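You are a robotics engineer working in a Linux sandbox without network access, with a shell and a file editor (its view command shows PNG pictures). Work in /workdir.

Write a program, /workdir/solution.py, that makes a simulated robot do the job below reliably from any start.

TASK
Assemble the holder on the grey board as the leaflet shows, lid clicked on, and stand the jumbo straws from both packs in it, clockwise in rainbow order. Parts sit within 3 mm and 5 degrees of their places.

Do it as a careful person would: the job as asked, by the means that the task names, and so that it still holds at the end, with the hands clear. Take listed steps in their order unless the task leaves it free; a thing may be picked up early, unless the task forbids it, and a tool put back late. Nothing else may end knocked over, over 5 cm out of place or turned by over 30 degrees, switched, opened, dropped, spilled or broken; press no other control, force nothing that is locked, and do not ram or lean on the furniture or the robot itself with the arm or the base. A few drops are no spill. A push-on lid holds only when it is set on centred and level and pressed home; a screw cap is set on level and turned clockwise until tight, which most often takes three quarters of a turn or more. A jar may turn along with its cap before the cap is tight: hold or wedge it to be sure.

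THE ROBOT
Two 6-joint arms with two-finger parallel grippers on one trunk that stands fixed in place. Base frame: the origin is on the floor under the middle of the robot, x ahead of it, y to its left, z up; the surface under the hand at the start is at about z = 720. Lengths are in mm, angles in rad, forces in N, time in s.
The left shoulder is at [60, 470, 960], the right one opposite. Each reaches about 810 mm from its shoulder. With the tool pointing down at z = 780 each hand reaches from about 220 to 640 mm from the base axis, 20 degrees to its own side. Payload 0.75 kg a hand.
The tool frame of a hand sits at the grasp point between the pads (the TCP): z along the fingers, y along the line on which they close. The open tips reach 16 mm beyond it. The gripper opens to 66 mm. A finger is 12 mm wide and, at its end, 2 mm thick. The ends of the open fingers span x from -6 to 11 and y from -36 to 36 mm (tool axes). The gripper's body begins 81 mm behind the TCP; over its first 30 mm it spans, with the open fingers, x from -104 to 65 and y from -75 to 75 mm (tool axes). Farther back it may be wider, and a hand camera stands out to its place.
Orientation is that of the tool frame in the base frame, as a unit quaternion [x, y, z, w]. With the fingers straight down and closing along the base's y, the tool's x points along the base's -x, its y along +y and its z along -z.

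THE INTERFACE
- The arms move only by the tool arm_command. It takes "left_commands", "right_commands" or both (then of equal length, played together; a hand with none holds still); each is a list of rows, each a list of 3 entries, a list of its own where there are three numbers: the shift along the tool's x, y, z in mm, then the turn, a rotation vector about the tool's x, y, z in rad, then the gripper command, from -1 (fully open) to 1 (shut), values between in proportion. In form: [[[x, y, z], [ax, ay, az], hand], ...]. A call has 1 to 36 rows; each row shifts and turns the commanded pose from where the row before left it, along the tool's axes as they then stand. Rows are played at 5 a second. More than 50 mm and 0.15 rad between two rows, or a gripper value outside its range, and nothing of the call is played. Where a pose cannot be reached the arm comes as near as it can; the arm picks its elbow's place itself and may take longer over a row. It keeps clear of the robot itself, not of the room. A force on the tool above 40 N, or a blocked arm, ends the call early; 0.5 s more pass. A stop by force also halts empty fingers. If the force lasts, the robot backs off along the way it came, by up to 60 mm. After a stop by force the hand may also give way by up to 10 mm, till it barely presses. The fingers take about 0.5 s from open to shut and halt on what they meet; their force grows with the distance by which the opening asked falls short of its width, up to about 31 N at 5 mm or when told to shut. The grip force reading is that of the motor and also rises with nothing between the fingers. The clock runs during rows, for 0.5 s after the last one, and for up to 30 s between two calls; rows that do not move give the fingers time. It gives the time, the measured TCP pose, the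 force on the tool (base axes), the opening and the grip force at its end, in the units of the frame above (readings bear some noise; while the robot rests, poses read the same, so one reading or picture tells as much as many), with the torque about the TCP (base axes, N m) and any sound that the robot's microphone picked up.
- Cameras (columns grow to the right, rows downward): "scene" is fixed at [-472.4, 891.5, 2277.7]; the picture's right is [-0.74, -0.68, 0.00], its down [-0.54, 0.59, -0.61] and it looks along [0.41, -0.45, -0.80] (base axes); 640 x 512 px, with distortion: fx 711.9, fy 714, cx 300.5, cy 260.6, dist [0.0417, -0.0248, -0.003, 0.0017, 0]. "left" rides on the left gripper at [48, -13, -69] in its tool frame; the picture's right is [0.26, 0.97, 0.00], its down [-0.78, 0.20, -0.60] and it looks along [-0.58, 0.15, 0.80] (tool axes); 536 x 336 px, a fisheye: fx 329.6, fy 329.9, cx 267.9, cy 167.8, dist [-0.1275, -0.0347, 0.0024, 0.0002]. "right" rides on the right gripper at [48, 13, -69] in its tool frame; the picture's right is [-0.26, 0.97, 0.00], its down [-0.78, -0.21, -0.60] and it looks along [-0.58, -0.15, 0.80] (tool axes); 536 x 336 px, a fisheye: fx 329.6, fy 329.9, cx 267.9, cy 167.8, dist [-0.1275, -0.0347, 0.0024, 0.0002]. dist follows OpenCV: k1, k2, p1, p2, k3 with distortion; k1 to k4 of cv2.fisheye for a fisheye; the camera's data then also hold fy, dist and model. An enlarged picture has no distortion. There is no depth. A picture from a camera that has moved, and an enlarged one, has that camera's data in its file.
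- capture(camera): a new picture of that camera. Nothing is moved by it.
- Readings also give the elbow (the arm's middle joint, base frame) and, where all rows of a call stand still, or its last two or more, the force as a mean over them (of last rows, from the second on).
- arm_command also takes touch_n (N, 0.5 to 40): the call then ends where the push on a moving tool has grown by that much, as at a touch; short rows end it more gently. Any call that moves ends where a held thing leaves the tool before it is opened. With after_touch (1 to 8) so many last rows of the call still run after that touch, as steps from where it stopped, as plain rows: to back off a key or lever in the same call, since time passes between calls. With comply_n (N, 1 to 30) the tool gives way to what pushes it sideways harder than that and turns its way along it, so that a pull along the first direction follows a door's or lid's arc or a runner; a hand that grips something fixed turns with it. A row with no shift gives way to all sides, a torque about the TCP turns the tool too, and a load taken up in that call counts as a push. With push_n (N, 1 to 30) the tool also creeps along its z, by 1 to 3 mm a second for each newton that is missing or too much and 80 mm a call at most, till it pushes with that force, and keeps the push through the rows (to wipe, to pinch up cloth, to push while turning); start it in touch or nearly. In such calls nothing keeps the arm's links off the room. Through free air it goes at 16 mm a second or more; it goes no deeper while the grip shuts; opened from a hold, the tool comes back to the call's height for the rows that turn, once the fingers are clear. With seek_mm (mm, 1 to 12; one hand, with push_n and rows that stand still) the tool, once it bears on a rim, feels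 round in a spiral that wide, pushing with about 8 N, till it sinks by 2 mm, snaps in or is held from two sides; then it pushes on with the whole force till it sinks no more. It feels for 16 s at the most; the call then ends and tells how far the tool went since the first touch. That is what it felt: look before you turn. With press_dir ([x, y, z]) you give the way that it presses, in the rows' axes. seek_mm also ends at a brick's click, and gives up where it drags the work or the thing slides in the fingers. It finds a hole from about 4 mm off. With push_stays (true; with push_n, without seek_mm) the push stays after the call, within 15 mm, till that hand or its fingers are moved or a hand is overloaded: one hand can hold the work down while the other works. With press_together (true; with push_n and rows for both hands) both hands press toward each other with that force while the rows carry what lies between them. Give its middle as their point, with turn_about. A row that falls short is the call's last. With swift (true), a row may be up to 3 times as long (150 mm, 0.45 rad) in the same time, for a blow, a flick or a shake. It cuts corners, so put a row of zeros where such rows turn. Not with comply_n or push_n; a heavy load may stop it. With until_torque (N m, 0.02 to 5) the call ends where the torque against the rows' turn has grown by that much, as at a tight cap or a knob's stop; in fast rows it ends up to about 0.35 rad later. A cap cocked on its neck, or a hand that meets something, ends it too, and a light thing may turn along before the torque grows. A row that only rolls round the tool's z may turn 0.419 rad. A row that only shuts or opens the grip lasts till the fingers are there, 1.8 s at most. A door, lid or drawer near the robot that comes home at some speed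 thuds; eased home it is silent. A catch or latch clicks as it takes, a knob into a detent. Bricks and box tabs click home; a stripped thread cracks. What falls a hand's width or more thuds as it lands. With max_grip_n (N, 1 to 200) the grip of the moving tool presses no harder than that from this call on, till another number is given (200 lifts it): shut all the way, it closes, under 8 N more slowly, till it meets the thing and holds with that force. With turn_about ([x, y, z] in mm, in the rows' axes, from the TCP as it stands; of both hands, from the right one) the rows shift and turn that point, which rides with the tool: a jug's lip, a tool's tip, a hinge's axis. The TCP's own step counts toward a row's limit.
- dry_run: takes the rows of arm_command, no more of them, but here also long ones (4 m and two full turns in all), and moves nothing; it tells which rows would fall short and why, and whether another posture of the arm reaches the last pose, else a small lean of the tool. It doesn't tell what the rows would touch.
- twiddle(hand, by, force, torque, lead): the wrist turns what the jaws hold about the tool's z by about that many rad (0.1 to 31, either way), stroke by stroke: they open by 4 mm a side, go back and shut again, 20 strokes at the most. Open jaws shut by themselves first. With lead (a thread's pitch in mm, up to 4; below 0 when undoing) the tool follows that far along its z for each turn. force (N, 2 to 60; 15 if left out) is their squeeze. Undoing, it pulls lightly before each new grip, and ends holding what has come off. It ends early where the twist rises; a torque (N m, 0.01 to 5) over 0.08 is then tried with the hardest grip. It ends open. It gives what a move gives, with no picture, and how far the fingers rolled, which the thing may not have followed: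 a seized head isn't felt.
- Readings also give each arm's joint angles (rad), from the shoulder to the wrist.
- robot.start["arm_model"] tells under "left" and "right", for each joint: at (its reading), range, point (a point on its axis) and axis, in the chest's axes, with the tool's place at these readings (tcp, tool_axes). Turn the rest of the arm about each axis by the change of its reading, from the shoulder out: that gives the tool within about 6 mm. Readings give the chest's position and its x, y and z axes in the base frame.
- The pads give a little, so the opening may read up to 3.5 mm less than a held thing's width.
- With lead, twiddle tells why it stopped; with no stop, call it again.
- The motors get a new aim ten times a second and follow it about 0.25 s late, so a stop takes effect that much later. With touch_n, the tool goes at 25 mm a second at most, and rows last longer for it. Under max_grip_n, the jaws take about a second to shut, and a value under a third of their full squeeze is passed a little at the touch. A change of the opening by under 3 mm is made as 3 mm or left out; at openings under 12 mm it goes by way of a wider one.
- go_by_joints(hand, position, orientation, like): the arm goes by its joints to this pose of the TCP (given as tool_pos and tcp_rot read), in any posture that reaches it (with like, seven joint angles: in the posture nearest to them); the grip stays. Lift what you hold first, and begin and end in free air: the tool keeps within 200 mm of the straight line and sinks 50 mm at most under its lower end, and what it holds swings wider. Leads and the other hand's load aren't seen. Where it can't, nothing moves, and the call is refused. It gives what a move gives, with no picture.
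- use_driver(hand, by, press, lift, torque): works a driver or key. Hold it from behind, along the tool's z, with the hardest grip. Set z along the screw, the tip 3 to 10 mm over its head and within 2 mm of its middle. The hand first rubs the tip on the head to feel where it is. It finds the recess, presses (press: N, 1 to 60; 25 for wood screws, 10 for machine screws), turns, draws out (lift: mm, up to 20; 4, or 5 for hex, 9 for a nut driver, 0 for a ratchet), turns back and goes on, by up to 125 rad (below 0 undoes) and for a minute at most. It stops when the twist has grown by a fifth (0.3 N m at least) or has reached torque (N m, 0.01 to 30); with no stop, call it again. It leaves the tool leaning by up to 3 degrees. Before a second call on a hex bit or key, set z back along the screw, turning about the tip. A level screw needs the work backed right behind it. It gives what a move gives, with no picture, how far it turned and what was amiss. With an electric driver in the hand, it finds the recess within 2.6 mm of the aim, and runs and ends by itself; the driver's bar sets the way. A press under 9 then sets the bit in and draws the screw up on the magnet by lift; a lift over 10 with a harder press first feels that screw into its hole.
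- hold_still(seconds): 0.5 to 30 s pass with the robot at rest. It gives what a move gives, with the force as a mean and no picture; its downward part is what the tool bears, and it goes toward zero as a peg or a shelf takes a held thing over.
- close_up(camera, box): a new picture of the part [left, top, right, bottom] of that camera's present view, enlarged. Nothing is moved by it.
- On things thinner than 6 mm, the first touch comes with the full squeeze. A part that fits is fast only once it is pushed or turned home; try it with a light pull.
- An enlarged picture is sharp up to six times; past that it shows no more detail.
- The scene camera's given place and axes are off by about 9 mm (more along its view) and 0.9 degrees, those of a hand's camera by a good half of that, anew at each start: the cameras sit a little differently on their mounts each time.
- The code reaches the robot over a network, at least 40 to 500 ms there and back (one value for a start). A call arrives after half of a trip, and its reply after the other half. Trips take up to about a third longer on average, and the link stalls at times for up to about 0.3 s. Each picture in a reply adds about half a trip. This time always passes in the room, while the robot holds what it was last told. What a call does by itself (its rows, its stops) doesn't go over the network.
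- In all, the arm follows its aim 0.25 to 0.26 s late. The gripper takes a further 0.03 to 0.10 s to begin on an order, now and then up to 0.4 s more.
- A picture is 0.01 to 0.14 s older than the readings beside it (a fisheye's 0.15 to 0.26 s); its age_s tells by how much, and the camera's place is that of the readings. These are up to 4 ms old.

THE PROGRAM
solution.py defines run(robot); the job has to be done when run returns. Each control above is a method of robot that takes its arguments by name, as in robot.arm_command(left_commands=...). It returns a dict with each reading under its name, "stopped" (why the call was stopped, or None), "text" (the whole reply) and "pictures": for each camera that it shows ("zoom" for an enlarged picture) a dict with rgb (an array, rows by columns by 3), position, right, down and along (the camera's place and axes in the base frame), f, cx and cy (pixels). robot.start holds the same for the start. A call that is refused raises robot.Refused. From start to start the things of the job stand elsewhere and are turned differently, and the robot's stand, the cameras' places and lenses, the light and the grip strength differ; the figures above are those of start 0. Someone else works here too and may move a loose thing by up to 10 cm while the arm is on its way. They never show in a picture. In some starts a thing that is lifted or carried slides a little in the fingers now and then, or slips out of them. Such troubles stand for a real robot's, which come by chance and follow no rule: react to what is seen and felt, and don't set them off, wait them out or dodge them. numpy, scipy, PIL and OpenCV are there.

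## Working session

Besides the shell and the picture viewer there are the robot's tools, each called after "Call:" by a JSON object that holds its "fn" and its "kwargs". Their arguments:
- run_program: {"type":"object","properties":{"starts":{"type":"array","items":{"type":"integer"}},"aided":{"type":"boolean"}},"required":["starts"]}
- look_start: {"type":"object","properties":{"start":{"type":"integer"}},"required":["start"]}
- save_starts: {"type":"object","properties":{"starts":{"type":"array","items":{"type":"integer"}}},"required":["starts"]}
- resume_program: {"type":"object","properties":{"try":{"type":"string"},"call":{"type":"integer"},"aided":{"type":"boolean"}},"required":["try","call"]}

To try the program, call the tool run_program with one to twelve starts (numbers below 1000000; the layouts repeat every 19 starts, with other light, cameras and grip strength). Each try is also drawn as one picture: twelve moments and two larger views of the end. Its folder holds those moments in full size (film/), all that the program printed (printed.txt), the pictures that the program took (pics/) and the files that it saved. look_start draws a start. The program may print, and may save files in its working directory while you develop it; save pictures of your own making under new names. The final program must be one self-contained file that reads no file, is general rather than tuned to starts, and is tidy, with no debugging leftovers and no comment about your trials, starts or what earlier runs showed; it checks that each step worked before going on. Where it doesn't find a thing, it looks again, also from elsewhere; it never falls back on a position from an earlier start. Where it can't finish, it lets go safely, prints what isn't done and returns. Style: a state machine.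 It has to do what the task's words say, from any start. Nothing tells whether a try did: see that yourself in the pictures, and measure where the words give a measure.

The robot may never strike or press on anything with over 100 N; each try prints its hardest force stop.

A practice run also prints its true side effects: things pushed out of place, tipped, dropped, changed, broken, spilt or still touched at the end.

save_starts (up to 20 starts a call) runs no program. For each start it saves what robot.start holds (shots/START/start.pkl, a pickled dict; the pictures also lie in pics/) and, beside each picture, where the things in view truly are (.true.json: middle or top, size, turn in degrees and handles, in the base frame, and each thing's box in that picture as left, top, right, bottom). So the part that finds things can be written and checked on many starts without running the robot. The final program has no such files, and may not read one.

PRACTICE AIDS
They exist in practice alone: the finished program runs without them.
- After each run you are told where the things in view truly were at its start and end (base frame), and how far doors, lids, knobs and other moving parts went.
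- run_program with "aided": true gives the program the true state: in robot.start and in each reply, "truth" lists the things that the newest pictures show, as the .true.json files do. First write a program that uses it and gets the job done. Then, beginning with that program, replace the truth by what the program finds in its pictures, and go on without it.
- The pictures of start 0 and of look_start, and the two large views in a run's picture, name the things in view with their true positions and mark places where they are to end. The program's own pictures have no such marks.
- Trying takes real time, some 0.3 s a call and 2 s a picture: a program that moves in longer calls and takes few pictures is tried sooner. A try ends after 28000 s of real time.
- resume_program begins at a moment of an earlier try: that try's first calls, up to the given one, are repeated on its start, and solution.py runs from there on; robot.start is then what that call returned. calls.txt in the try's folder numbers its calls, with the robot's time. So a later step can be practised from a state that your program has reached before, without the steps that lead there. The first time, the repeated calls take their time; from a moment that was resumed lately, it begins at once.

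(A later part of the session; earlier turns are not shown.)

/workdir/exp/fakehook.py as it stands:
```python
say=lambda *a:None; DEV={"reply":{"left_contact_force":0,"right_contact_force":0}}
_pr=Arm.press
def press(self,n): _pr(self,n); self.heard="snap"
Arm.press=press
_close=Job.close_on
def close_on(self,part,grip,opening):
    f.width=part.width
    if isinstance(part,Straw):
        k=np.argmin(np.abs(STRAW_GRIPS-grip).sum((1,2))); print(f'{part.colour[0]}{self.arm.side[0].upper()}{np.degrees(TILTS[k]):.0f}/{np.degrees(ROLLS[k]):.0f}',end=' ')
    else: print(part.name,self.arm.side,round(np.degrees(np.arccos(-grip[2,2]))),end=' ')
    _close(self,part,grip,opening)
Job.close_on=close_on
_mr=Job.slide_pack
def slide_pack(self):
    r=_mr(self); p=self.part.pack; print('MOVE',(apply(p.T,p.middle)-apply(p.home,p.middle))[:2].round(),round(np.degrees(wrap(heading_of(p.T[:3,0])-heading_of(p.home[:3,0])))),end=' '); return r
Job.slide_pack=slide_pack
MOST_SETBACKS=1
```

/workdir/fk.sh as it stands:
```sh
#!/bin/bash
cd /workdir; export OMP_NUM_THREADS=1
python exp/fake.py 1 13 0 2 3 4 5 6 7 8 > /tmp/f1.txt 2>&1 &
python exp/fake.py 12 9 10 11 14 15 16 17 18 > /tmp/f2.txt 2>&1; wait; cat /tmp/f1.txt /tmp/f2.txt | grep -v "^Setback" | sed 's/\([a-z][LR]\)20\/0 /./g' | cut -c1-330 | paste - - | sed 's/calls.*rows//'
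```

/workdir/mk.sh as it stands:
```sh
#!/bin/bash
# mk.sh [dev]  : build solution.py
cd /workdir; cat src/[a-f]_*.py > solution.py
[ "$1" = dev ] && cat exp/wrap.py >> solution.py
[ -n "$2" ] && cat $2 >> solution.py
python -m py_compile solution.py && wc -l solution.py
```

```bash
cd /workdir && cat src/f_job.py | head -420
```

```text
# ----------------------------------------------------------------- the job

# How far a pose may be from its guess: turns about and shifts along the thing's own axes.
UNCALIBRATED = (0.05, 0.05, 0.2, 40, 40, 25)
LOOSE = (0.08, 0.08, 0.08, 8, 8, 8)
FALLEN = (0.001, 0.08, 0.08, 8, 8, 8)
HELD = (0.004, 0.01, 0.001, 1, 1, 0.3)

PINCH = np.array([0.0, 0.0, 7.0])    # where the pads hold a thing, in the tool frame
SWINGS = pose(spin(1, np.radians(np.arange(-15, 15.1, 1.0))), PINCH) @ pose(p=-PINCH)    # of a thing so held
STAND_OFF = pose(p=[20, 0, -60])    # from a grip to where the hand's camera shows what is to be gripped
STRAW_OPENING = 22.0
MOST_SETBACKS = 8    # for each part


def pinching(R, point):
    return pose(R, point - R @ PINCH)


def effort(strain):
    """The cost of working near the joints' limits."""
    return np.where(strain < 0.92, np.maximum(strain, 0) ** 2 + 12 * np.maximum(strain - 0.65, 0), np.inf)


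# Ways to grip a lying straw, in its frame: tilted toward its tip and rolled round it.
TILTS, ROLLS = grid(np.radians([20, 15, 10, 25, 30, 0]), np.radians([0, 14, -14]))
STRAW_GRIPS = pinching(Pack.slot(0)[:3, :3].T @ spin(0, ROLLS) @ tool_axes(0.0, TILTS), Straw.handle * UP)
STRAW_GRIP_COST = np.abs(TILTS - np.radians(21)) * 2.5 + np.abs(ROLLS) * 2.5


class Job:
    """The state machine: each state does one step, checks it and gives the next state."""

    def __init__(self, robot):
        self.robot = robot
        self.left, self.right = self.arms = [Arm(robot, "left"), Arm(robot, "right")]
        self.left.other, self.right.other = self.right, self.left
        self.cup, self.insert, self.lid, self.leaflet = Cup(), Insert(), Lid(), Leaflet()
        self.packs = [Pack("left pack"), Pack("right pack")]
        self.room = Room(self.arms, [self.cup, self.insert, self.lid, self.leaflet, *self.packs])
        self.calibration = Calibration(self.arms)
        self.to_do = [self.insert, self.lid] + [Straw(c, pack) for c in RAINBOW for pack in self.packs]
        self.part = self.arm = None    # what is being put in place, and by which arm
        self.goal = self.taken_from = self.front = None
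        self.setbacks = self.slides = 0

    def run(self, state=None):
        state = state or self.survey
        while state:
            self.room.variety = min(self.setbacks, 3) * 2.0
            try:
                state = state()
            except (Setback, self.robot.Refused) as setback:
                print(f"Setback: {setback}")
                self.setbacks += 1
                state = self.recover if self.setbacks < MOST_SETBACKS + 3 else None
        print("Not done: " + ", ".join(part.name for part in self.to_do) if self.to_do else "Done.")

    # ---- looking

    def cover(self, thing):
        """Cylinders that may hide a thing or pass for it: other straws, and what the hands hold."""
        cylinders = [] if thing is self.lid else self.lid.standing()
        if isinstance(thing, FallenStraw):
            cylinders += [straw for pack in self.packs for straw in pack.lying()]
        return cylinders + [(arm.tool() @ arm.hold @ T, radius, length) for arm in self.arms
                            if arm.held not in (None, thing) for T, radius, length in arm.held.bulk]

    def search(self, arm, thing, guess, spread):
        """Look for a resting thing from afar: round the guess first, then farther out."""
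        for offset in [(0, 0), *ring(160, 6)]:
            around = shifted(guess, [*offset, 0])
            marks = apply(around, thing.marks)
            area = np.concatenate([marks + [*step, 0] for step in ring(90, 4)])
            try:
                self.room.watch(arm, area, (420, 480, 540), thing.slopes, [thing])
            except Setback:
                continue
            view = arm.look(area, 60)
            fit = thing.spot(view, around, 170, spread, self.cover(thing))
            if fit:
                return view, fit
        raise Setback(f"the {thing.name} is not to be seen")

    def sight(self, arm, thing, reach, spread, details=(), **wishes):
        """Look at a resting thing from close by; search for it if it is not where it was.

        details: further points of the thing that the picture should show."""
        guess = thing.at_rest(thing.T)
        for _ in range(3):
            marks = apply(guess, [*thing.marks, *details])
            self.room.watch(arm, marks, thing.distances, thing.slopes, [thing], **wishes)
            view, cover = arm.look(marks, 1.5 * reach), self.cover(thing)
            fit = thing.spot(view, guess, reach, spread, cover) or thing.track(view, [guess], reach, spread, cover)
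            if fit:
                return view, fit
            thing.T = guess = thing.at_rest(self.search(arm, thing, guess, spread)[1].T)
            wishes["avoid"] = [view.cam]
        raise Setback(f"the {thing.name} is not seen clearly")

    def locate(self, arm, thing, near=None, details=()):
        """Measure where a resting thing is, if possible from a posture like the joint readings near."""
        prefer = None if near is None else lambda q, cams: np.nan_to_num(
            np.linalg.norm((q - near) * JOINT_COST, axis=1))
        view, fit = self.sight(arm, thing, 15, thing.resting, details, prefer=prefer)
        thing.T = thing.at_rest(fit.T)
        return view

    def measure(self, arm, thing, spread):
        """The pose of a thing that may not lie level, from two sides."""
        views, fits = [], []
        for _ in range(2):
            view, fit = self.sight(arm, thing, 15, spread, avoid=[view.cam for view in views])
            thing.T, views, fits = fit.T, views + [view], fits + [fit]
        return fuse(views, fits, thing.edges, thing.T, spread, self.cover(thing)).T

    def practise(self, arm, thing, distances=None):
        """Add a sighting to the calibration, from a posture unlike the earlier ones."""
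        earlier = np.array([s[2] for s in self.calibration.sightings if s[0] is arm])
        scale = np.array([1.0, 1.5, 1.5, 1.0, 1.0, 0.6])
        seen = copy.copy(thing)
        seen.distances = distances or thing.distances
        view, fit = self.sight(arm, seen, 25, UNCALIBRATED, prefer=lambda q, cams: -2 * np.minimum(
            cdist(q * scale, earlier * scale).min(1), 1.3))
        self.calibration.add(thing, view, fit)

    def view_of(self, target, points, renew=False):
        """A picture by the free hand, whose pose is set right by the target in it; None if that is not seen."""
        view = self.arm.other.look(points, 20)
        fit = target.track(view, [target.T], 8, target.resting, self.cover(target))
        if fit and renew:
            target.T = target.at_rest(fit.T)
        if fit:
            view.cam = target.T @ invert(fit.T) @ view.cam
            return view

    @staticmethod
    def lying_straw(view, straw, guess, drawn=8):
        """The pose of a lying straw, which may be a little askew and up to drawn mm short of the guess."""
        model = straw_model(straw.colour, 0, 100)
        ends = lambda eye: model(eye)[:1] * 4 + model(eye)[1:]
        starts = shifted(guess, np.outer(np.arange(8, -drawn - 1, -4), guess[:3, 2]))
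        start = sweep(view, ends, starts, 7.5, 1.5, 2.0)[0]
        fit = Fit([view], model, start, (0.05, 0.002, 0.001, 0.3, 4, 4), reach=4.0)
        if fit.share < 0.6 or fit.count < 20:
            raise Setback(f"the {straw.name} is not seen where it lay")
        return fit.T

    def came_along(self, straw):
        """Whether the hand's camera shows that the pack has followed the straw that was drawn."""
        pack = copy.copy(straw.pack)
        pack.slots = {k: colour for k, colour in pack.slots.items() if k != straw.slot}
        guesses = shifted(pack.T, -np.outer(np.arange(0, Pack.pull + 4, 4), pack.T[:3, 0]))
        view = self.arm.look(apply(guesses[-1], pack.marks))
        T, score = sweep(view, pack.outline, guesses, 3.0, 1.5, 2.0)
        say("  came", round(score, 3), (invert(pack.T) @ T)[:3, 3])
        return score > 0.1 and (invert(pack.T) @ T)[0, 3] < -12

    # ---- planning

    def next_hole(self):
        """The holes are filled clockwise, from the one that is nearest to the leaflet."""
        turn = heading_of(self.leaflet.T[:3, 0]) - heading_of(self.lid.T[:3, 0])
        first = next(iter(self.lid.straws), round(turn / self.lid.period))
        return (first - len(self.lid.straws)) % 12

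    def stops(self, arm):
        """Where the part's tip is looked at, where it is about to go in, and how far in it has to go."""
        part = self.part
        if isinstance(part, Straw):
            hole = self.lid.hole(self.next_hole())
            return hole + [32 * unit(hole - self.lid.T[:3, 3]) + 35 * UP, 7 * UP, -70 * UP]
        rim = self.cup.T[:3, 3] + part.foot * UP
        depth = Cup.depth - 16 if part is self.insert else Cup.height + Lid.foot - Lid.seated
        return rim + [35 * UP + 45 * level(heading_of(arm.shoulder - rim)), 8 * UP, -depth * UP]

    def ways_in(self, arm, holds, slack=0.0):
        """The part's poses at its stops for each turn about its axis, and their cost for each hold."""
        part, stops = self.part, self.stops(arm)
        if isinstance(part, Straw):
            # Beside its hole a straw leans, so that the arm need not reach so far.
            leans = exp_rot(np.outer([0.1, 0, 0], unit(np.cross(stops[0] - stops[1], UP))))
            turns, axes = np.zeros(36), leans[:, None] @ spin(2, np.arange(36) * np.pi / 18) @ spin(0, np.pi)
        else:
            turns = np.arange(-3, 4) * np.pi / 6
            axes = spin(2, part.yaw + turns)
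        poses = pose(axes, stops[:, None] - axes @ part.tip)
        q = arm.joints_for(poses[:, None] @ invert(holds)[:, None])
        clearance = self.room.clearance(arm, q, [arm.other, part], loaded=False, opening=part.width + 10).min(0)
        cost = 0.5 * np.abs(q[..., 4] - 1.0).max(0) + np.maximum(25 - clearance, 0) / 50 + 0.5 * np.abs(turns)
        return poses, np.where(clearance > 2 - 30 * slack, cost + effort(arm.strain(q).max(0) - slack), np.inf)

    def plan_part_grip(self):
        """The arm, and the tool's pose in the part's frame, with which it is best taken to the cup."""
        part = self.part
        heading, tilt = grid(np.arange(12) * np.pi / 6, np.radians(np.arange(0, 46, 5)))
        grips, costs = pinching(tool_axes(heading, tilt), part.handle * UP), []
        for arm in self.arms:
            q = arm.joints_for(np.array([part.T @ grips, part.T @ grips @ STAND_OFF, shifted(part.T, 50 * UP) @ grips]))
            clearance = self.room.clearance(arm, q, [part, "table", arm.other], opening=part.width + 24).min(0)
            cost = 2 * tilt + 0.1 * np.abs(q[0, :, 5]) + np.maximum(25 - clearance, 0) / 50
            cost = np.where(clearance > 3, cost + effort(arm.strain(q).max(0)), np.inf)
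            if np.isfinite(cost).any():
                cost[np.isfinite(cost)] += self.ways_in(arm, invert(grips[np.isfinite(cost)]))[1].min(1)
            costs.append(cost - 0.1 * (arm is self.arm))
        side, best = np.unravel_index(np.argmin(costs), np.shape(costs))
        if np.isinf(costs[side][best]):
            raise Setback(f"neither arm can take the {part.name} to the cup")
        return self.arms[side], grips[best]

    def straw_grip_costs(self, stations):
        """What speaks against each grip on a straw that is looked at in the first pose and held in the others."""
        arm = self.arm
        ignore = ["table", arm.other] + [self.part.pack] * (self.part.slot is not None)
        q = arm.joints_for(np.r_[[stations[0] @ STRAW_GRIPS @ STAND_OFF], stations[1:, None] @ STRAW_GRIPS])
        clearance = self.room.clearance(arm, q, ignore, opening=STRAW_OPENING).min(0)
        clearance = np.minimum(clearance, self.room.gap(stations[:, :3, 3], ignore).min() - STRAW_RADIUS)
        cost = STRAW_GRIP_COST + np.maximum(19 - clearance, 0) ** 2 / 45 + effort(arm.strain(q).max(0))
        return np.where(clearance > 5, cost, np.inf)

    def draw_costs(self, T, way=Pack.pull):
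        """What speaks against each grip for drawing a straw that lies at T by so many mm."""
        out = shifted(T, -way * T[:3, 2])
        return self.straw_grip_costs(np.array([T, T, (T + out) / 2, out, shifted(out, 50 * UP)]))

    def carry_costs(self):
        """What speaks against each grip for standing the straw in its hole."""
        costs = self.ways_in(self.arm, invert(STRAW_GRIPS))[1].min(1)
        if np.isinf(costs.min()):
            raise Setback(f"the {self.arm.side} arm does not reach the hole for the {self.part.name}")
        return costs - costs.min()

    def better_place(self, here):
        """Where to slide the pack so that the straw, and if possible the others, can be drawn clear.

        here: the cost of drawing it where it lies. Gives None if that is good enough, or the best.
        The last straw is drawn near to where the pack was found, since the pack stays there."""
        pack, carrying, best, least = self.part.pack, self.carry_costs(), None, np.inf
        others = [k for k in pack.slots if k != self.part.slot]

        def untidiness(T):
            return max(pack.astray(T) - 0.76, 0) * (3 if others else 30)

        here += untidiness(pack.T)
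        for T, way in pack.places(self.front + 65) if here > 2.8 + self.slides else ():
            cost = way / 25 + untidiness(T)
            if cost < least:
                own = (self.draw_costs(T @ Pack.slot(self.part.slot)) + carrying).min()
                cost += 1.5 * own if own + untidiness(T) < here - 1 else np.inf
            if cost < least:
                cost += sum(min(self.draw_costs(T @ Pack.slot(k)).min(), 3) for k in others) / 2
            if cost < least:
                best, least = T, cost
        return best

    def lowest(self, point):
        """The lowest place of the held part's tip, from this point up, at which the hand can let go."""
        arm, places = self.arm, point + np.outer(np.arange(0, 60, 2), UP)
        axes = (arm.tool() @ arm.hold)[:3, :3]
        q = arm.joints_for(pose(axes, places - axes @ self.part.tip) @ invert(arm.hold))
        free = self.room.clearance(arm, q, [arm.other], loaded=False, opening=self.part.width + 10) > 3.5
        return places[np.argmax(free) if free.any() else -1]

    # ---- handling

    def close_on(self, part, grip, opening, along=0.0):
        """See from just above that a part is still there, come down on it and shut the fingers.

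        along: how far along the part's axis the fingers go on between looking and gripping."""
        arm = self.arm
        self.room.go(arm, arm.joints_for(part.T @ grip @ STAND_OFF))
        if isinstance(part, Straw):
            seen = self.lying_straw(arm.look(apply(part.T, np.outer([-15, 100], UP)), 25), part, part.T)
        else:
            fit = part.track(arm.look(apply(part.T, part.marks)), [part.T], 6, part.resting, self.cover(part))
            seen = fit and fit.T
        if seen is None or np.linalg.norm((seen - part.T)[:3, 3]) > 10:
            raise Setback(f"the {part.name} is no longer where it was")
        part.T = pose(part.T[:3, :3], seen[:3, 3])
        T = part.T @ shifted(grip, along * UP)
        arm.set_jaws(opening, rows=1)
        if along:
            arm.line(shifted(T, -50 * T[:3, 2]))
        for back in (22, 6):
            arm.line(shifted(T, -back * T[:3, 2]))
            arm.settle(apply(T, [0, 0, -back]), within=1.5, tries=2)
        arm.line(T, 3.0)
        if not arm.settle(T[:3, 3], within=1.0, tries=3) and not arm.settle(T[:3, 3], within=2.0, tries=4):
            raise Setback(f"the fingers do not get to the {part.name}")
        arm.set_jaws(0, rows=1, max_grip_n=part.squeeze)
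        if not arm.grips(part):
            raise Setback(f"the fingers have missed the {part.name}")
        hold = invert(arm.tool()) @ part.T
        arm.held, arm.hold = part, shifted(hold, apply(hold, (part.handle + along) * UP) * [0, -1, 0])

    def lift(self, rise=50.0):
        self.taken_from = shifted(self.arm.tool(), np.outer([rise, 0], UP))
        self.arm.line(self.taken_from[0])
        return self.carry

    def check_hold(self):
        if not self.arm.grips(self.arm.held):
            raise Setback(f"the {self.arm.held.name} has slipped from the fingers")

    def steer(self, goal, pace, within, tries=4, axis=None):
        """Bring the held part's tip to a goal, with its axis upright or as given; True if it got there."""
        arm, tip = self.arm, self.part.tip
        T = arm.tool() @ arm.hold
        axes = exp_rot(np.cross(T[:3, 2], UP * np.sign(T[2, 2]) if axis is None else axis)) @ T[:3, :3]
        arm.line(pose(axes, goal - axes @ tip) @ invert(arm.hold), pace)
        arrived = arm.settle(goal, apply(arm.hold, tip), within, tries)
        self.check_hold()
        return arrived

    def pull(self, stops):
        for T in stops:
            self.arm.line(T, 6.0)
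            self.arm.settle(T[:3, 3], within=2.0, tries=2)
        self.check_hold()

    def let_go(self, opening, away):
        """Open the fingers a little, take them away by this shift, and open them fully."""
        arm = self.arm
        arm.held = None
        arm.set_jaws(opening)
        arm.line(shifted(arm.tool(), away))
        arm.set_jaws(FULL_OPENING, rows=1)

    # ---- states: getting to know the table and the arms

    def survey(self):
        """Find the holder's parts and the leaflet from high up."""
        for arm in self.arms:
            arm.take_up_aim()
            T = arm.tool()
            arm.line(shifted(T, 60 * UP + 60 * level(heading_of(arm.shoulder - T[:3, 3]))), 20)
        self.room.park(self.right)
        x, y = 400.0, 270.0
        for arm, thing in ((self.left, self.lid), (self.left, self.cup), (self.right, self.insert)):
            if arm is self.right:
                self.room.park(self.left)
            view, fit = self.search(arm, thing, upright(x, y - 135, thing.height, -np.pi / 2), UNCALIBRATED)
            self.calibration.add(thing, view, fit)
            x, y = thing.T[:2, 3]
        for arm, things in ((self.right, (self.cup, self.insert)), (self.left, (self.lid, self.cup))):
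            for thing in things * 2:
                self.practise(arm, thing, (340, 400, 460))
            if arm is self.right:
                self.room.park(arm)
        guess = upright(*self.cup.T[:2, 3] + [110, 0], TABLE)
        self.leaflet.T = self.leaflet.at_rest(self.search(self.left, self.leaflet, guess, UNCALIBRATED)[1].T)
        self.front = self.cup.T[0, 3] - 100    # the table reaches at least this far toward the robot
        self.room.keep_above(TABLE + 45)
        self.room.margin = 35.0
        return self.calibrate

    def calibrate(self):
        """Look at the parts and packs from many postures, to learn each arm's reading errors."""
        for arm, pack, part in zip(self.arms, self.packs, (self.lid, self.insert)):
            self.room.park(arm.other)
            for thing in (part, part, part, self.cup, part, part):
                self.practise(arm, thing)
            guess = upright(*self.cup.T[:2, 3] + [20, 260 * arm.sign], pack.height, arm.sign * np.pi / 2)
            self.calibration.add(pack, *self.search(arm, pack, guess, UNCALIBRATED))
            for _ in range(2):
                self.practise(arm, pack)
            pack.name_colours(self.locate(arm, pack), pack.T)
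            pack.home = pack.T
        self.locate(self.right, self.leaflet)
        if np.median(self.calibration.solve()) > 1.5:
            raise Setback("the sightings do not agree")
        self.room.keep_above(BOARD)
        self.room.margin = 20.0
        for part in (self.insert, self.lid):
            part.yaw = heading_of(part.T[:3, 0])
        return self.choose

    # ---- states: fetching a part

    def choose(self):
        """Go on with the next part, from wherever that is now."""
        if not self.to_do:
            return self.finish
        part = self.part = self.to_do[0]
        if self.arm and self.arm.held:
            return self.carry
        if part is self.insert:
            return self.check_insert if part.in_cup else self.pick_part
        if part is self.lid:
            return self.check_lid if part.on_cup else self.pick_part
        if part.slot is not None:
            self.arm = self.arms[self.packs.index(part.pack)]
            return self.grip_straw
        return self.pick_up_straw if part.hole is None else self.check_straw

    def tick_off(self):
        self.to_do.remove(self.part)
        self.setbacks = self.slides = 0
        return self.choose

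    def pick_part(self):
        """Take the insert or the lid from where it stands, or from the cup if it sits badly there."""
        part = self.part
        again = part.in_cup if part is self.insert else part.on_cup
        for look in (not again, False):
            self.arm, grip = self.plan_part_grip()
            self.room.park(self.arm.other)
            if look:
                self.locate(self.arm, self.cup)
                self.locate(self.arm, part, self.arm.joints_for(part.T @ grip))
        self.close_on(part, grip, part.width + 24)
        self.setbacks += again
        part.in_cup = part.on_cup = False
        return self.lift(Cup.height + 20 + part.foot - part.T[2, 3]) if again else self.lift()

    def grip_straw(self):
        """Find the straw in its pack and grip its free end, if there is room to draw it."""
        arm, straw, pack = self.arm, self.part, self.part.pack
```

```bash
cd /workdir && sed -n 420,700p src/f_job.py; sed -i 's/def close_on(self,part,grip,opening):/def close_on(self,part,grip,opening,along=0.0):/; s/_close(self,part,grip,opening)$/_close(self,part,grip,opening,along)/' exp/fakehook.py
```

```text
        arm, straw, pack = self.arm, self.part, self.part.pack
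        self.room.park(arm.other)
        slot, before = Pack.slot(straw.slot), pack.T
        view = self.locate(arm, pack, arm.joints_for(pack.T @ slot @ STRAW_GRIPS[0]),
                           apply(slot, np.outer([-8, 20, 45, 70], UP)))
        if np.linalg.norm(apply(pack.T, pack.middle) - apply(before, pack.middle)) > 20:
            pack.home = pack.T @ invert(before) @ pack.home    # someone else has moved it
        straw.T = self.lying_straw(view, straw, pack.T @ slot, 90)
        costs = self.draw_costs(straw.T, pack.way_out(straw)) + self.carry_costs()
        self.goal = self.better_place(costs.min()) if self.slides < 4 else None
        if self.goal is not None:
            return self.slide_pack
        if np.isinf(costs.min()):
            raise Setback(f"there is no room to draw the {straw.name}")
        self.close_on(straw, STRAW_GRIPS[costs.argmin()], STRAW_OPENING)
        return self.draw_straw

    def draw_straw(self):
        """Draw the straw out of the sleeve. If the pack comes along, it is pushed back."""
        arm, straw, pack = self.arm, self.part, self.part.pack
        way, start = pack.way_out(straw), straw.T @ invert(arm.hold)
        askew = wrap(heading_of(pack.T[:3, 0]) - heading_of(straw.T[:3, 2]))
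        if abs(askew) > 0.04:
            # It rides on a tooth of the inner comb: turn it back and lower its tip into the notch.
            at_comb = pose(p=(Pack.comb + Pack.pull - way) * UP)
            for turn in pose(spin(0, askew) @ spin(1, [0, -0.045])):
                start = straw.T @ at_comb @ turn @ invert(arm.hold @ at_comb)
                arm.follow(arm.joints_for(blend(arm.tool(), start, 2, 0.02)))
        stops = shifted(start, 3 * UP - np.outer(np.linspace(0, way, 5), pack.T[:3, 0]))
        self.pull(stops)
        if self.came_along(straw):
            self.pull(stops[-2::-1])
            raise Setback(f"the {straw.name} sticks in it")
        del pack.slots[straw.slot]
        return self.lift()

    def pick_up_straw(self):
        """Find a straw that has fallen from the fingers, and take it up by either end with the fingertips."""
        arm, straw, fallen = self.arm, self.part, FallenStraw(self.part)
        self.room.park(arm.other)
        ends = self.measure(arm, fallen, FALLEN) @ fallen.ends
        straw.T, higher = ends[0], pose(p=[5, 0, 0])
        costs = [self.straw_grip_costs(shifted(T @ higher, np.outer([0, 0, 50], UP))) for T in ends]
        end, best = np.unravel_index(np.argmin(costs + self.carry_costs()), np.shape(costs))
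        if np.isinf(costs[end][best]):
            raise Setback(f"the fallen {straw.name} cannot be reached")
        straw.T = ends[end]
        self.close_on(straw, higher @ STRAW_GRIPS[best], STRAW_OPENING)
        return self.lift()

    def slide_pack(self):
        """Slide the pack to its goal by the straw that is best to get at.

        Held between the combs, the straw stays in both notches. It has some play, so it turns a little farther."""
        arm, pack, middle = self.arm, self.part.pack, pose(p=Pack.middle)
        self.slides += 1
        along = Pack.comb + 28 - Straw.handle
        play = pose(spin(2, np.clip(heading_of((invert(pack.T) @ self.goal)[:3, 0]), -0.06, 0.06)))
        ends = np.array([pack.T @ middle, self.goal @ middle @ play])
        stations = np.r_[[pack.T], ends @ pose(p=[along, 0, 0] - Pack.middle)]
        costs = {k: self.straw_grip_costs(stations @ Pack.slot(k)) + 0.05 * abs(k - 2.5) for k in pack.slots}
        slot = min(costs, key=lambda k: costs[k].min())
        if np.isinf(costs[slot].min()):
            raise Setback(f"the {pack.name} cannot be reached")
        handle = Straw(pack.slots[slot], pack)
        handle.T = pack.T @ Pack.slot(slot)
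        self.close_on(handle, STRAW_GRIPS[costs[slot].argmin()], STRAW_OPENING, along)
        path = blend(*ends, 3, 0.02) @ invert(ends[0]) @ arm.tool()
        for leg in np.array_split(path, min(4, len(path))):
            arm.follow(arm.joints_for(leg))
            arm.settle(leg[-1][:3, 3], within=(2.0, 2.0, 1.0), tries=2)
        pack.T = self.goal
        self.let_go(STRAW_OPENING, 50 * unit(UP - 0.7 * arm.tool()[:3, 2]))
        return self.grip_straw

    # ---- states: putting it in place

    def carry(self):
        """Bring the part to where it is looked at, above the cup or beside its hole."""
        arm, part = self.arm, self.part
        self.check_hold()
        poses, costs = self.ways_in(arm, arm.hold[None], slack=0.1)
        if np.isinf(costs.min()):
            raise Setback(f"the {part.name} cannot be brought upright to its place")
        self.goal = poses[0, costs.argmin()]
        self.room.go(arm, arm.joints_for(self.goal @ invert(arm.hold)))
        self.check_hold()
        return self.align

    def align(self):
        """Let the free hand look from two sides or more at how the part lies in the fingers."""
        arm, part = self.arm, self.part
        target = self.lid if isinstance(part, Straw) else self.cup
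        points = np.r_[apply(arm.tool() @ arm.hold, part.marks), apply(target.T, target.marks),
                       self.stops(arm)[1] + np.outer([0, 10, 25], UP)]
        views, fits, tried = [], [], []
        for _ in range(5):
            self.room.watch(arm.other, points, (280, 340), part.held_slopes, avoid=tried)
            tried.append(arm.other.tool() @ arm.other.eye())
            view, before = self.view_of(target, points, not views), target.T
            self.check_hold()
            if not view and len(tried) > len(views) + 1:
                self.locate(arm.other, target)
                if np.linalg.norm((target.T - before)[:3, 3]) > 4:
                    raise Setback(f"the {target.name} is no longer where it was")
            fit = view and part.track(view, arm.tool() @ SWINGS @ arm.hold, 14, LOOSE, self.cover(part))
            if not fit:
                continue
            # Each view is kept in the tool frame, since the holding arm creeps between the pictures.
            view.cam, fit.T = invert(arm.tool()) @ view.cam, invert(arm.tool()) @ fit.T
            view.cover = [(invert(arm.tool()) @ T, radius, length) for T, radius, length in self.cover(part)]
            views, fits = views + [view], fits + [fit]
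            fit = len(fits) > 1 and part.accept(fuse(views, fits, part.edges, arm.hold, LOOSE, view.cover))
            if fit and fit.doubt(part.tip) < (0.35 if len(tried) < 3 else 0.6):
                arm.hold = fit.T
                return self.straighten
        raise Setback(f"the {part.name} is not seen clearly in the fingers")

    def straighten(self):
        """Bring the part to where it was meant to be; after a large turn it is looked at again."""
        arm, part = self.arm, self.part
        lean = np.arccos(min((arm.tool() @ arm.hold)[:3, 2] @ self.goal[:3, 2], 1))
        if lean > np.radians(8):
            return self.carry
        self.steer(apply(self.goal, part.tip), 5.0, 2.0, 0, self.goal[:3, 2])
        return self.set_insert if part is self.insert else self.set_lid if part is self.lid else self.stand_straw

    def set_insert(self):
        """Lower the insert into the cup and let it go just above the bottom."""
        arm, insert = self.arm, self.insert
        over_rim, seat = self.stops(arm)[1], apply(self.cup.T, (insert.foot - Cup.depth) * UP)
        self.steer(over_rim, 8.0, (0.8, 0.8, 3.0))
        for share in (0.2, 0.55, 0.85):
            self.steer(over_rim + share * (self.lowest(seat) - over_rim), 6.0, (1.2, 1.2, 5.0), 2)
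        self.steer(self.lowest(seat + 2.5 * UP), 3.0, (0.9, 0.9, 2.0), 3)
        insert.in_cup = True
        insert.T = insert.at_rest(arm.tool() @ arm.hold)
        self.let_go(insert.width + 10, 60 * UP)
        return self.check_insert

    def check_insert(self):
        """Look into the cup: the insert has to stand level in the middle of its bottom."""
        arm, insert, tried = self.arm, self.insert, []
        marks = np.r_[apply(insert.T, insert.marks * 0.8), apply(self.cup.T, self.cup.marks)]
        for arm in (arm, arm.other, arm):
            self.room.park(arm.other)
            self.room.watch(arm, marks, (260, 320), (72, 80, 88), [insert], avoid=tried)
            view = arm.look(marks)
            tried.append(view.cam)
            cup = self.cup.track(view, [self.cup.T], 8, Cup.resting)
            fit = cup and insert.track(view, [insert.T], 8, (0.03, 0.03, 0.1, 8, 8, 3))
            if fit:
                off = apply(invert(cup.T), fit.T[:3, 3]) - (insert.height - Cup.height) * UP
                say("  insert off", off, np.degrees(np.arccos(fit.T[2, 2])))
                self.cup.T, insert.T = self.cup.at_rest(cup.T), fit.T
                if np.hypot(*off[:2]) < 2.8 and off[2] < 4 and fit.T[2, 2] > np.cos(np.radians(4)):
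                    return self.tick_off()
                print("The insert is not seated: taking it up again.")
                return self.pick_part
        before = self.cup.T
        self.locate(arm, self.cup)
        insert.T = shifted(insert.T, (self.cup.T - before)[:3, 3])
        raise Setback("the insert is not seen in the cup")

    def set_lid(self):
        """Set the lid on the cup and press it down, harder and harder, until it clicks."""
        arm, lid = self.arm, self.lid
        _, over_rim, seat = self.stops(arm)
        self.steer(over_rim, 8.0, (0.8, 0.8, 3.0))
        self.steer(over_rim - 4 * UP, 2.0, (0.6, 0.6, 2.0))
        arm.heard, force = "", 0
        self.steer(seat, 2.0, 4.0, 0)
        lid.on_cup = True
        lid.T, arm.held = lid.at_rest(arm.tool() @ arm.hold), None
        while force < 34 and not lid.clicked:
            arm.press(3)
            force, lid.clicked = force + 3, bool(arm.heard)
            say("  press", force, (arm.tool() @ arm.hold)[:3, 3] - self.cup.T[:3, 3], np.array(DEV["reply"][arm.side + "_contact_force"]), arm.heard)
        arm.press(-force)
        self.let_go(lid.width + 16, 50 * unit(UP - 0.7 * arm.tool()[:3, 2]))
        return self.check_lid

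    def check_lid(self):
        """The lid has to have clicked, and to sit level at its full depth."""
        arm, lid = self.arm, self.lid
        lid.T = self.measure(arm, lid, LOOSE)
        lid.clicked |= "snap" in arm.heard
        say("  lid", lid.T[:3, 3] - self.cup.T[:3, 3], np.degrees(np.arccos(lid.T[2, 2])), lid.clicked)
        if not lid.clicked:
            print("The lid has not clicked: taking it up again.")
            return self.pick_part
        if abs(lid.T[2, 3] - lid.seated) > 3 or lid.T[2, 2] < np.cos(np.radians(2)):
            raise Setback("the lid is not seen to sit level on the cup")
        lid.T, self.cup.T, self.insert.T = lid.at_rest(lid.T), None, None
        return self.tick_off()

    def stand_straw(self):
        """Bring the tip over its hole, look once more, and let the straw down into the cup."""
        arm, straw, k = self.arm, self.part, self.next_hole()
        hole, marks = self.lid.hole(k), apply(self.lid.T, self.lid.marks)
        self.steer(hole + 8 * UP, 5.0, (1.0, 1.0, 2.5), 3)
        view = self.view_of(self.lid, np.r_[apply(arm.tool() @ arm.hold, straw.marks), marks])
        guess = arm.tool() @ arm.hold
        fit = view and straw.accept(Fit([view], straw.edges, guess, HELD, self.cover(straw), 3.0))
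        if not fit or np.hypot(*(apply(fit.T, straw.tip) - apply(guess, straw.tip))[:2]) > 2.5:
            raise Setback(f"the {straw.name} or the holder has shifted")
        arm.hold = invert(arm.tool()) @ fit.T
        # Short steps down keep the joints' friction on one side, so that the tip stays on its line.
        for height, tries in ((6.0, 1), (4.2, 2), (2.4, 5)):
            arm.settle(hole + height * UP, apply(arm.hold, straw.tip), (0.7, 0.7, 1.3), tries)
        if not self.steer(hole - 7 * UP, 2.0, (3.0, 3.0, 4.0), 0):
            raise Setback(f"the {straw.name} does not go into its hole")
        goal = self.lowest(hole + (STRAW_TOP + 20 - STRAW_LENGTH - hole[2]) * UP)
        for point in np.linspace(hole, goal, 3)[1:]:
            self.steer(point, 6.0, (2.0, 2.0, 4.0), 1)
        if not self.view_of(self.lid, marks):
            raise Setback("the holder is not seen under the straw")
        straw.hole, self.lid.straws[k] = k, straw.colour
        self.let_go(STRAW_OPENING, 40 * unit(UP - 0.7 * arm.tool()[:3, 2]))
        return self.check_straw

    def stands(self, view, k):
        """Whether the view shows the top of a straw of the right colour where it belongs over hole k."""
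        model = straw_model(self.lid.straws[k], 0, 45)
        foot = pose(spin(0, np.pi), self.lid.hole(k))
        leans = exp_rot(np.radians(np.stack(grid(*[np.arange(-4, 4.1, 1)] * 2, [0]), -1)))
        starts = foot @ pose(leans) @ upright(0, 0, Lid.seated - STRAW_TOP)
        T = sweep(view, model, starts, 1.2, 1.2, 1.5, across=True)[0]
        fit = Fit([view], model, T, (0.01, 0.01, 0.001, 1, 1, 1), self.lid.standing(k), 2.0)
        say("  stands", k, fit.share, fit.count, fit.T[:3, 3] - self.lid.hole(k))
        return fit.share > 0.6 and fit.count > 10

    def check_straw(self):
        """See that the straw stands in its hole."""
        watcher, k, tried = self.arm.other, self.part.hole, []
        points = np.r_[apply(self.lid.T, self.lid.marks), self.lid.hole(k) + np.outer([70, 90, 100, 108], UP)]
        for _ in range(3):
            view = self.view_of(self.lid, points)
            if view and self.stands(view, k):
                return self.tick_off()
            tried.append(watcher.tool() @ watcher.eye())
            self.room.park(self.arm)
            self.room.watch(watcher, points, (280, 340), (33, 42, 55), avoid=tried)
        raise Setback(f"the {self.part.name} is not seen in its hole")

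    # ---- states: setbacks and the end

    def recover(self):
        """Let go of what cannot be lifted and take the hands up into free air."""
        for arm in self.arms:
            part = arm.held
            if part and (not arm.grips(part) or isinstance(part, Straw) and part.slot is not None):
                T, arm.held = arm.tool() @ arm.hold, None
                part.T = T if isinstance(part, Straw) else part.at_rest(T)
            if not arm.held and arm.jaws > -1:
                arm.set_jaws(min(max(arm.opening + 10, STRAW_OPENING), FULL_OPENING))
            self.room.back_off(arm)
            if not arm.held:
                arm.set_jaws(FULL_OPENING, rows=1)
        if self.setbacks > MOST_SETBACKS:
            return self.give_up
        return self.choose if self.part else self.calibrate if self.leaflet.T is not None else self.survey

    def give_up(self):
        """Put what is held back where it was lifted."""
        arm = self.arm
        if arm and arm.held:
            self.room.park(arm.other)
            self.room.go(arm, arm.joints_for(self.taken_from[0]))
            arm.line(self.taken_from[1], 4.0)
            self.let_go(self.part.width + 10, 50 * UP)
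        return self.finish

    def finish(self):
        for arm in self.arms:
            self.room.park(arm)


def run(robot):
    Job(robot).run()
```

```bash
cd /workdir && sleep 2; ./fk.sh | head -25
```

```text
insert right 30 lid left 5 rL0/0 gR10/0 MOVE [-30. -30.] 28 .oL0/0 oR10/14 .yR15/0 gL0/0 .bL0/0 .pL15/0 .MOVE [-30. -20.] 24 pR15/14 Done.	1 770  32 s
insert right 40 lid left 10 rL15/0 gR0/0 MOVE [-40. -30.] 32 .oL10/0 oR10/14 .yR15/0 gL10/0 .bL10/-14 ...MOVE [-40. -20.] 28 pR15/14 Done.	13 770  32 s
insert left 10 lid left 0 ..MOVE [-30. -10.] 24 ..MOVE [-20.   0.] -8 .oR20/14 yL20/14 ..gR20/-14 bL20/-14 ...Done.	0 774  36 s
insert left 30 lid left 5 rL15/-14 .oL0/0 oR10/14 .yR10/0 gL0/0 .bL0/-14 ..pR15/14 Done.	2 733  20 s
insert right 0 lid left 0 .rR0/0 .MOVE [-10.   0.] -8 ..MOVE [-30. -20.] 24 .yL20/14 ..gR15/-14 bL20/-14 ...Done.	3 775  32 s
insert right 15 lid left 30 rL0/-14 rR15/0 .MOVE [-30.  20.] -24 oL15/0 .MOVE [-20. -20.] 16 .....bL20/-14 ...Done.	4 775  23 s
insert right 20 lid left 0 .rR15/0 ..MOVE [-30. -20.] 20 .........Done.	5 750  26 s
insert right 0 lid left 0 ..MOVE [-30. -20.] 20 ..MOVE [-20.  20.] -12 ..MOVE [-40. -20.] 28 oR20/14 yL20/14 ...MOVE [-30. -20.] 20 .bL20/-14 ..pR20/14 Done.	6 814  50 s
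insert right 10 lid left 25 rL0/0 .oL0/-14 oR20/14 yL15/0 .gL0/0 ..MOVE [-20.  30.] -20 ....Done.	7 752  24 s
insert left 10 lid left 0 .rR10/0 ..MOVE [-30. -20.] 24 .........Done.	8 752  26 s
insert right 0 lid left 20 rL0/0 .MOVE [-30. -20.] 24 ..MOVE [-20.  30.] -20 ..MOVE [-60. -30.] 32 .....bL15/0 ..pR15/0 MOVE [-30. -20.] 24 pR20/14 Done.	12 808  45 s
insert right 0 lid left 0 rL15/0 rR0/-14 .MOVE [-20.   0.] -12 ..yL20/14 ...MOVE [ 0. -0.] -16 .bL20/-14 ..pR20/14 Done.	9 774  34 s
insert left 0 lid left 0 .MOVE [-20.  20.] -12 .rR0/0 oL15/-14 bR15/0 MOVE [-30. -40.] 24 oR15/14 yL20/14 ...MOVE [-10. -30.] 12 ..MOVE [-30.  20.] -16 bL20/-14 .pL20/14 pR20/14 MOVE [-20. -30.] 16 pR20/14 Done.	10 832  49 s
insert right 0 lid left 0 .MOVE [-20.  20.] -20 .rR0/0 oL15/0 .MOVE [-30. -30.] 16 .yL20/14 ...MOVE [-10. -30.] 8 gR20/-14 bL15/0 MOVE [-30.  20.] -24 bL20/-14 .pL20/14 pR20/14 Done.	11 814  48 s
insert right 0 lid left 20 ..oL15/-14 .MOVE [-40. -10.] 24 oR25/0 ..gL15/0 ..MOVE [-10.  20.] -12 ....Done.	14 772  28 s
insert right 25 lid left 10 rL20/-14 rR15/0 .MOVE [-30.   0.] -16 ..MOVE [-20. -20.] 20 .....bL20/-14 ...Done.	15 771  28 s
insert right 0 lid right 5 .MOVE [-30.  20.] -16 .rR10/-14 oL15/0 .MOVE [-20. -30.] 16 .yL20/14 ...MOVE [-10. -30.] 8 gR20/-14 .MOVE [-30.  20.] -24 ...MOVE [-30.  20.] -16 .pR15/0 Done.	16 837  46 s
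insert right 20 lid left 15 rL15/-14 rR10/0 .MOVE [-20.  20.] -20 ..MOVE [-30. -20.] 20 .....bL15/0 ...Done.	17 770  25 s
insert left 0 lid left 0 .rR0/0 ..MOVE [-20. -30.] 20 oR20/14 yL20/14 ...MOVE [-20. -30.] 12 gR20/-14 bL20/-14 ..pR20/14 Done.	18 776  30 s
```

```bash
cd /workdir && ./mk.sh dev && wc -l solution.py && df -h /workdir | tail -1 && cat lg.sh
```

```text
1953 solution.py
1953 solution.py
/dev/vda        252G  3.2G   79G   4% /
#!/bin/bash
# lg.sh run [from-pattern] [lines]
grep -v "^  File\|^    " /workdir/runs/$1/log.txt | cut -c1-${W:-170} | sed -n "/${2:-== choose}/,\$p" | head -${3:-60}
```

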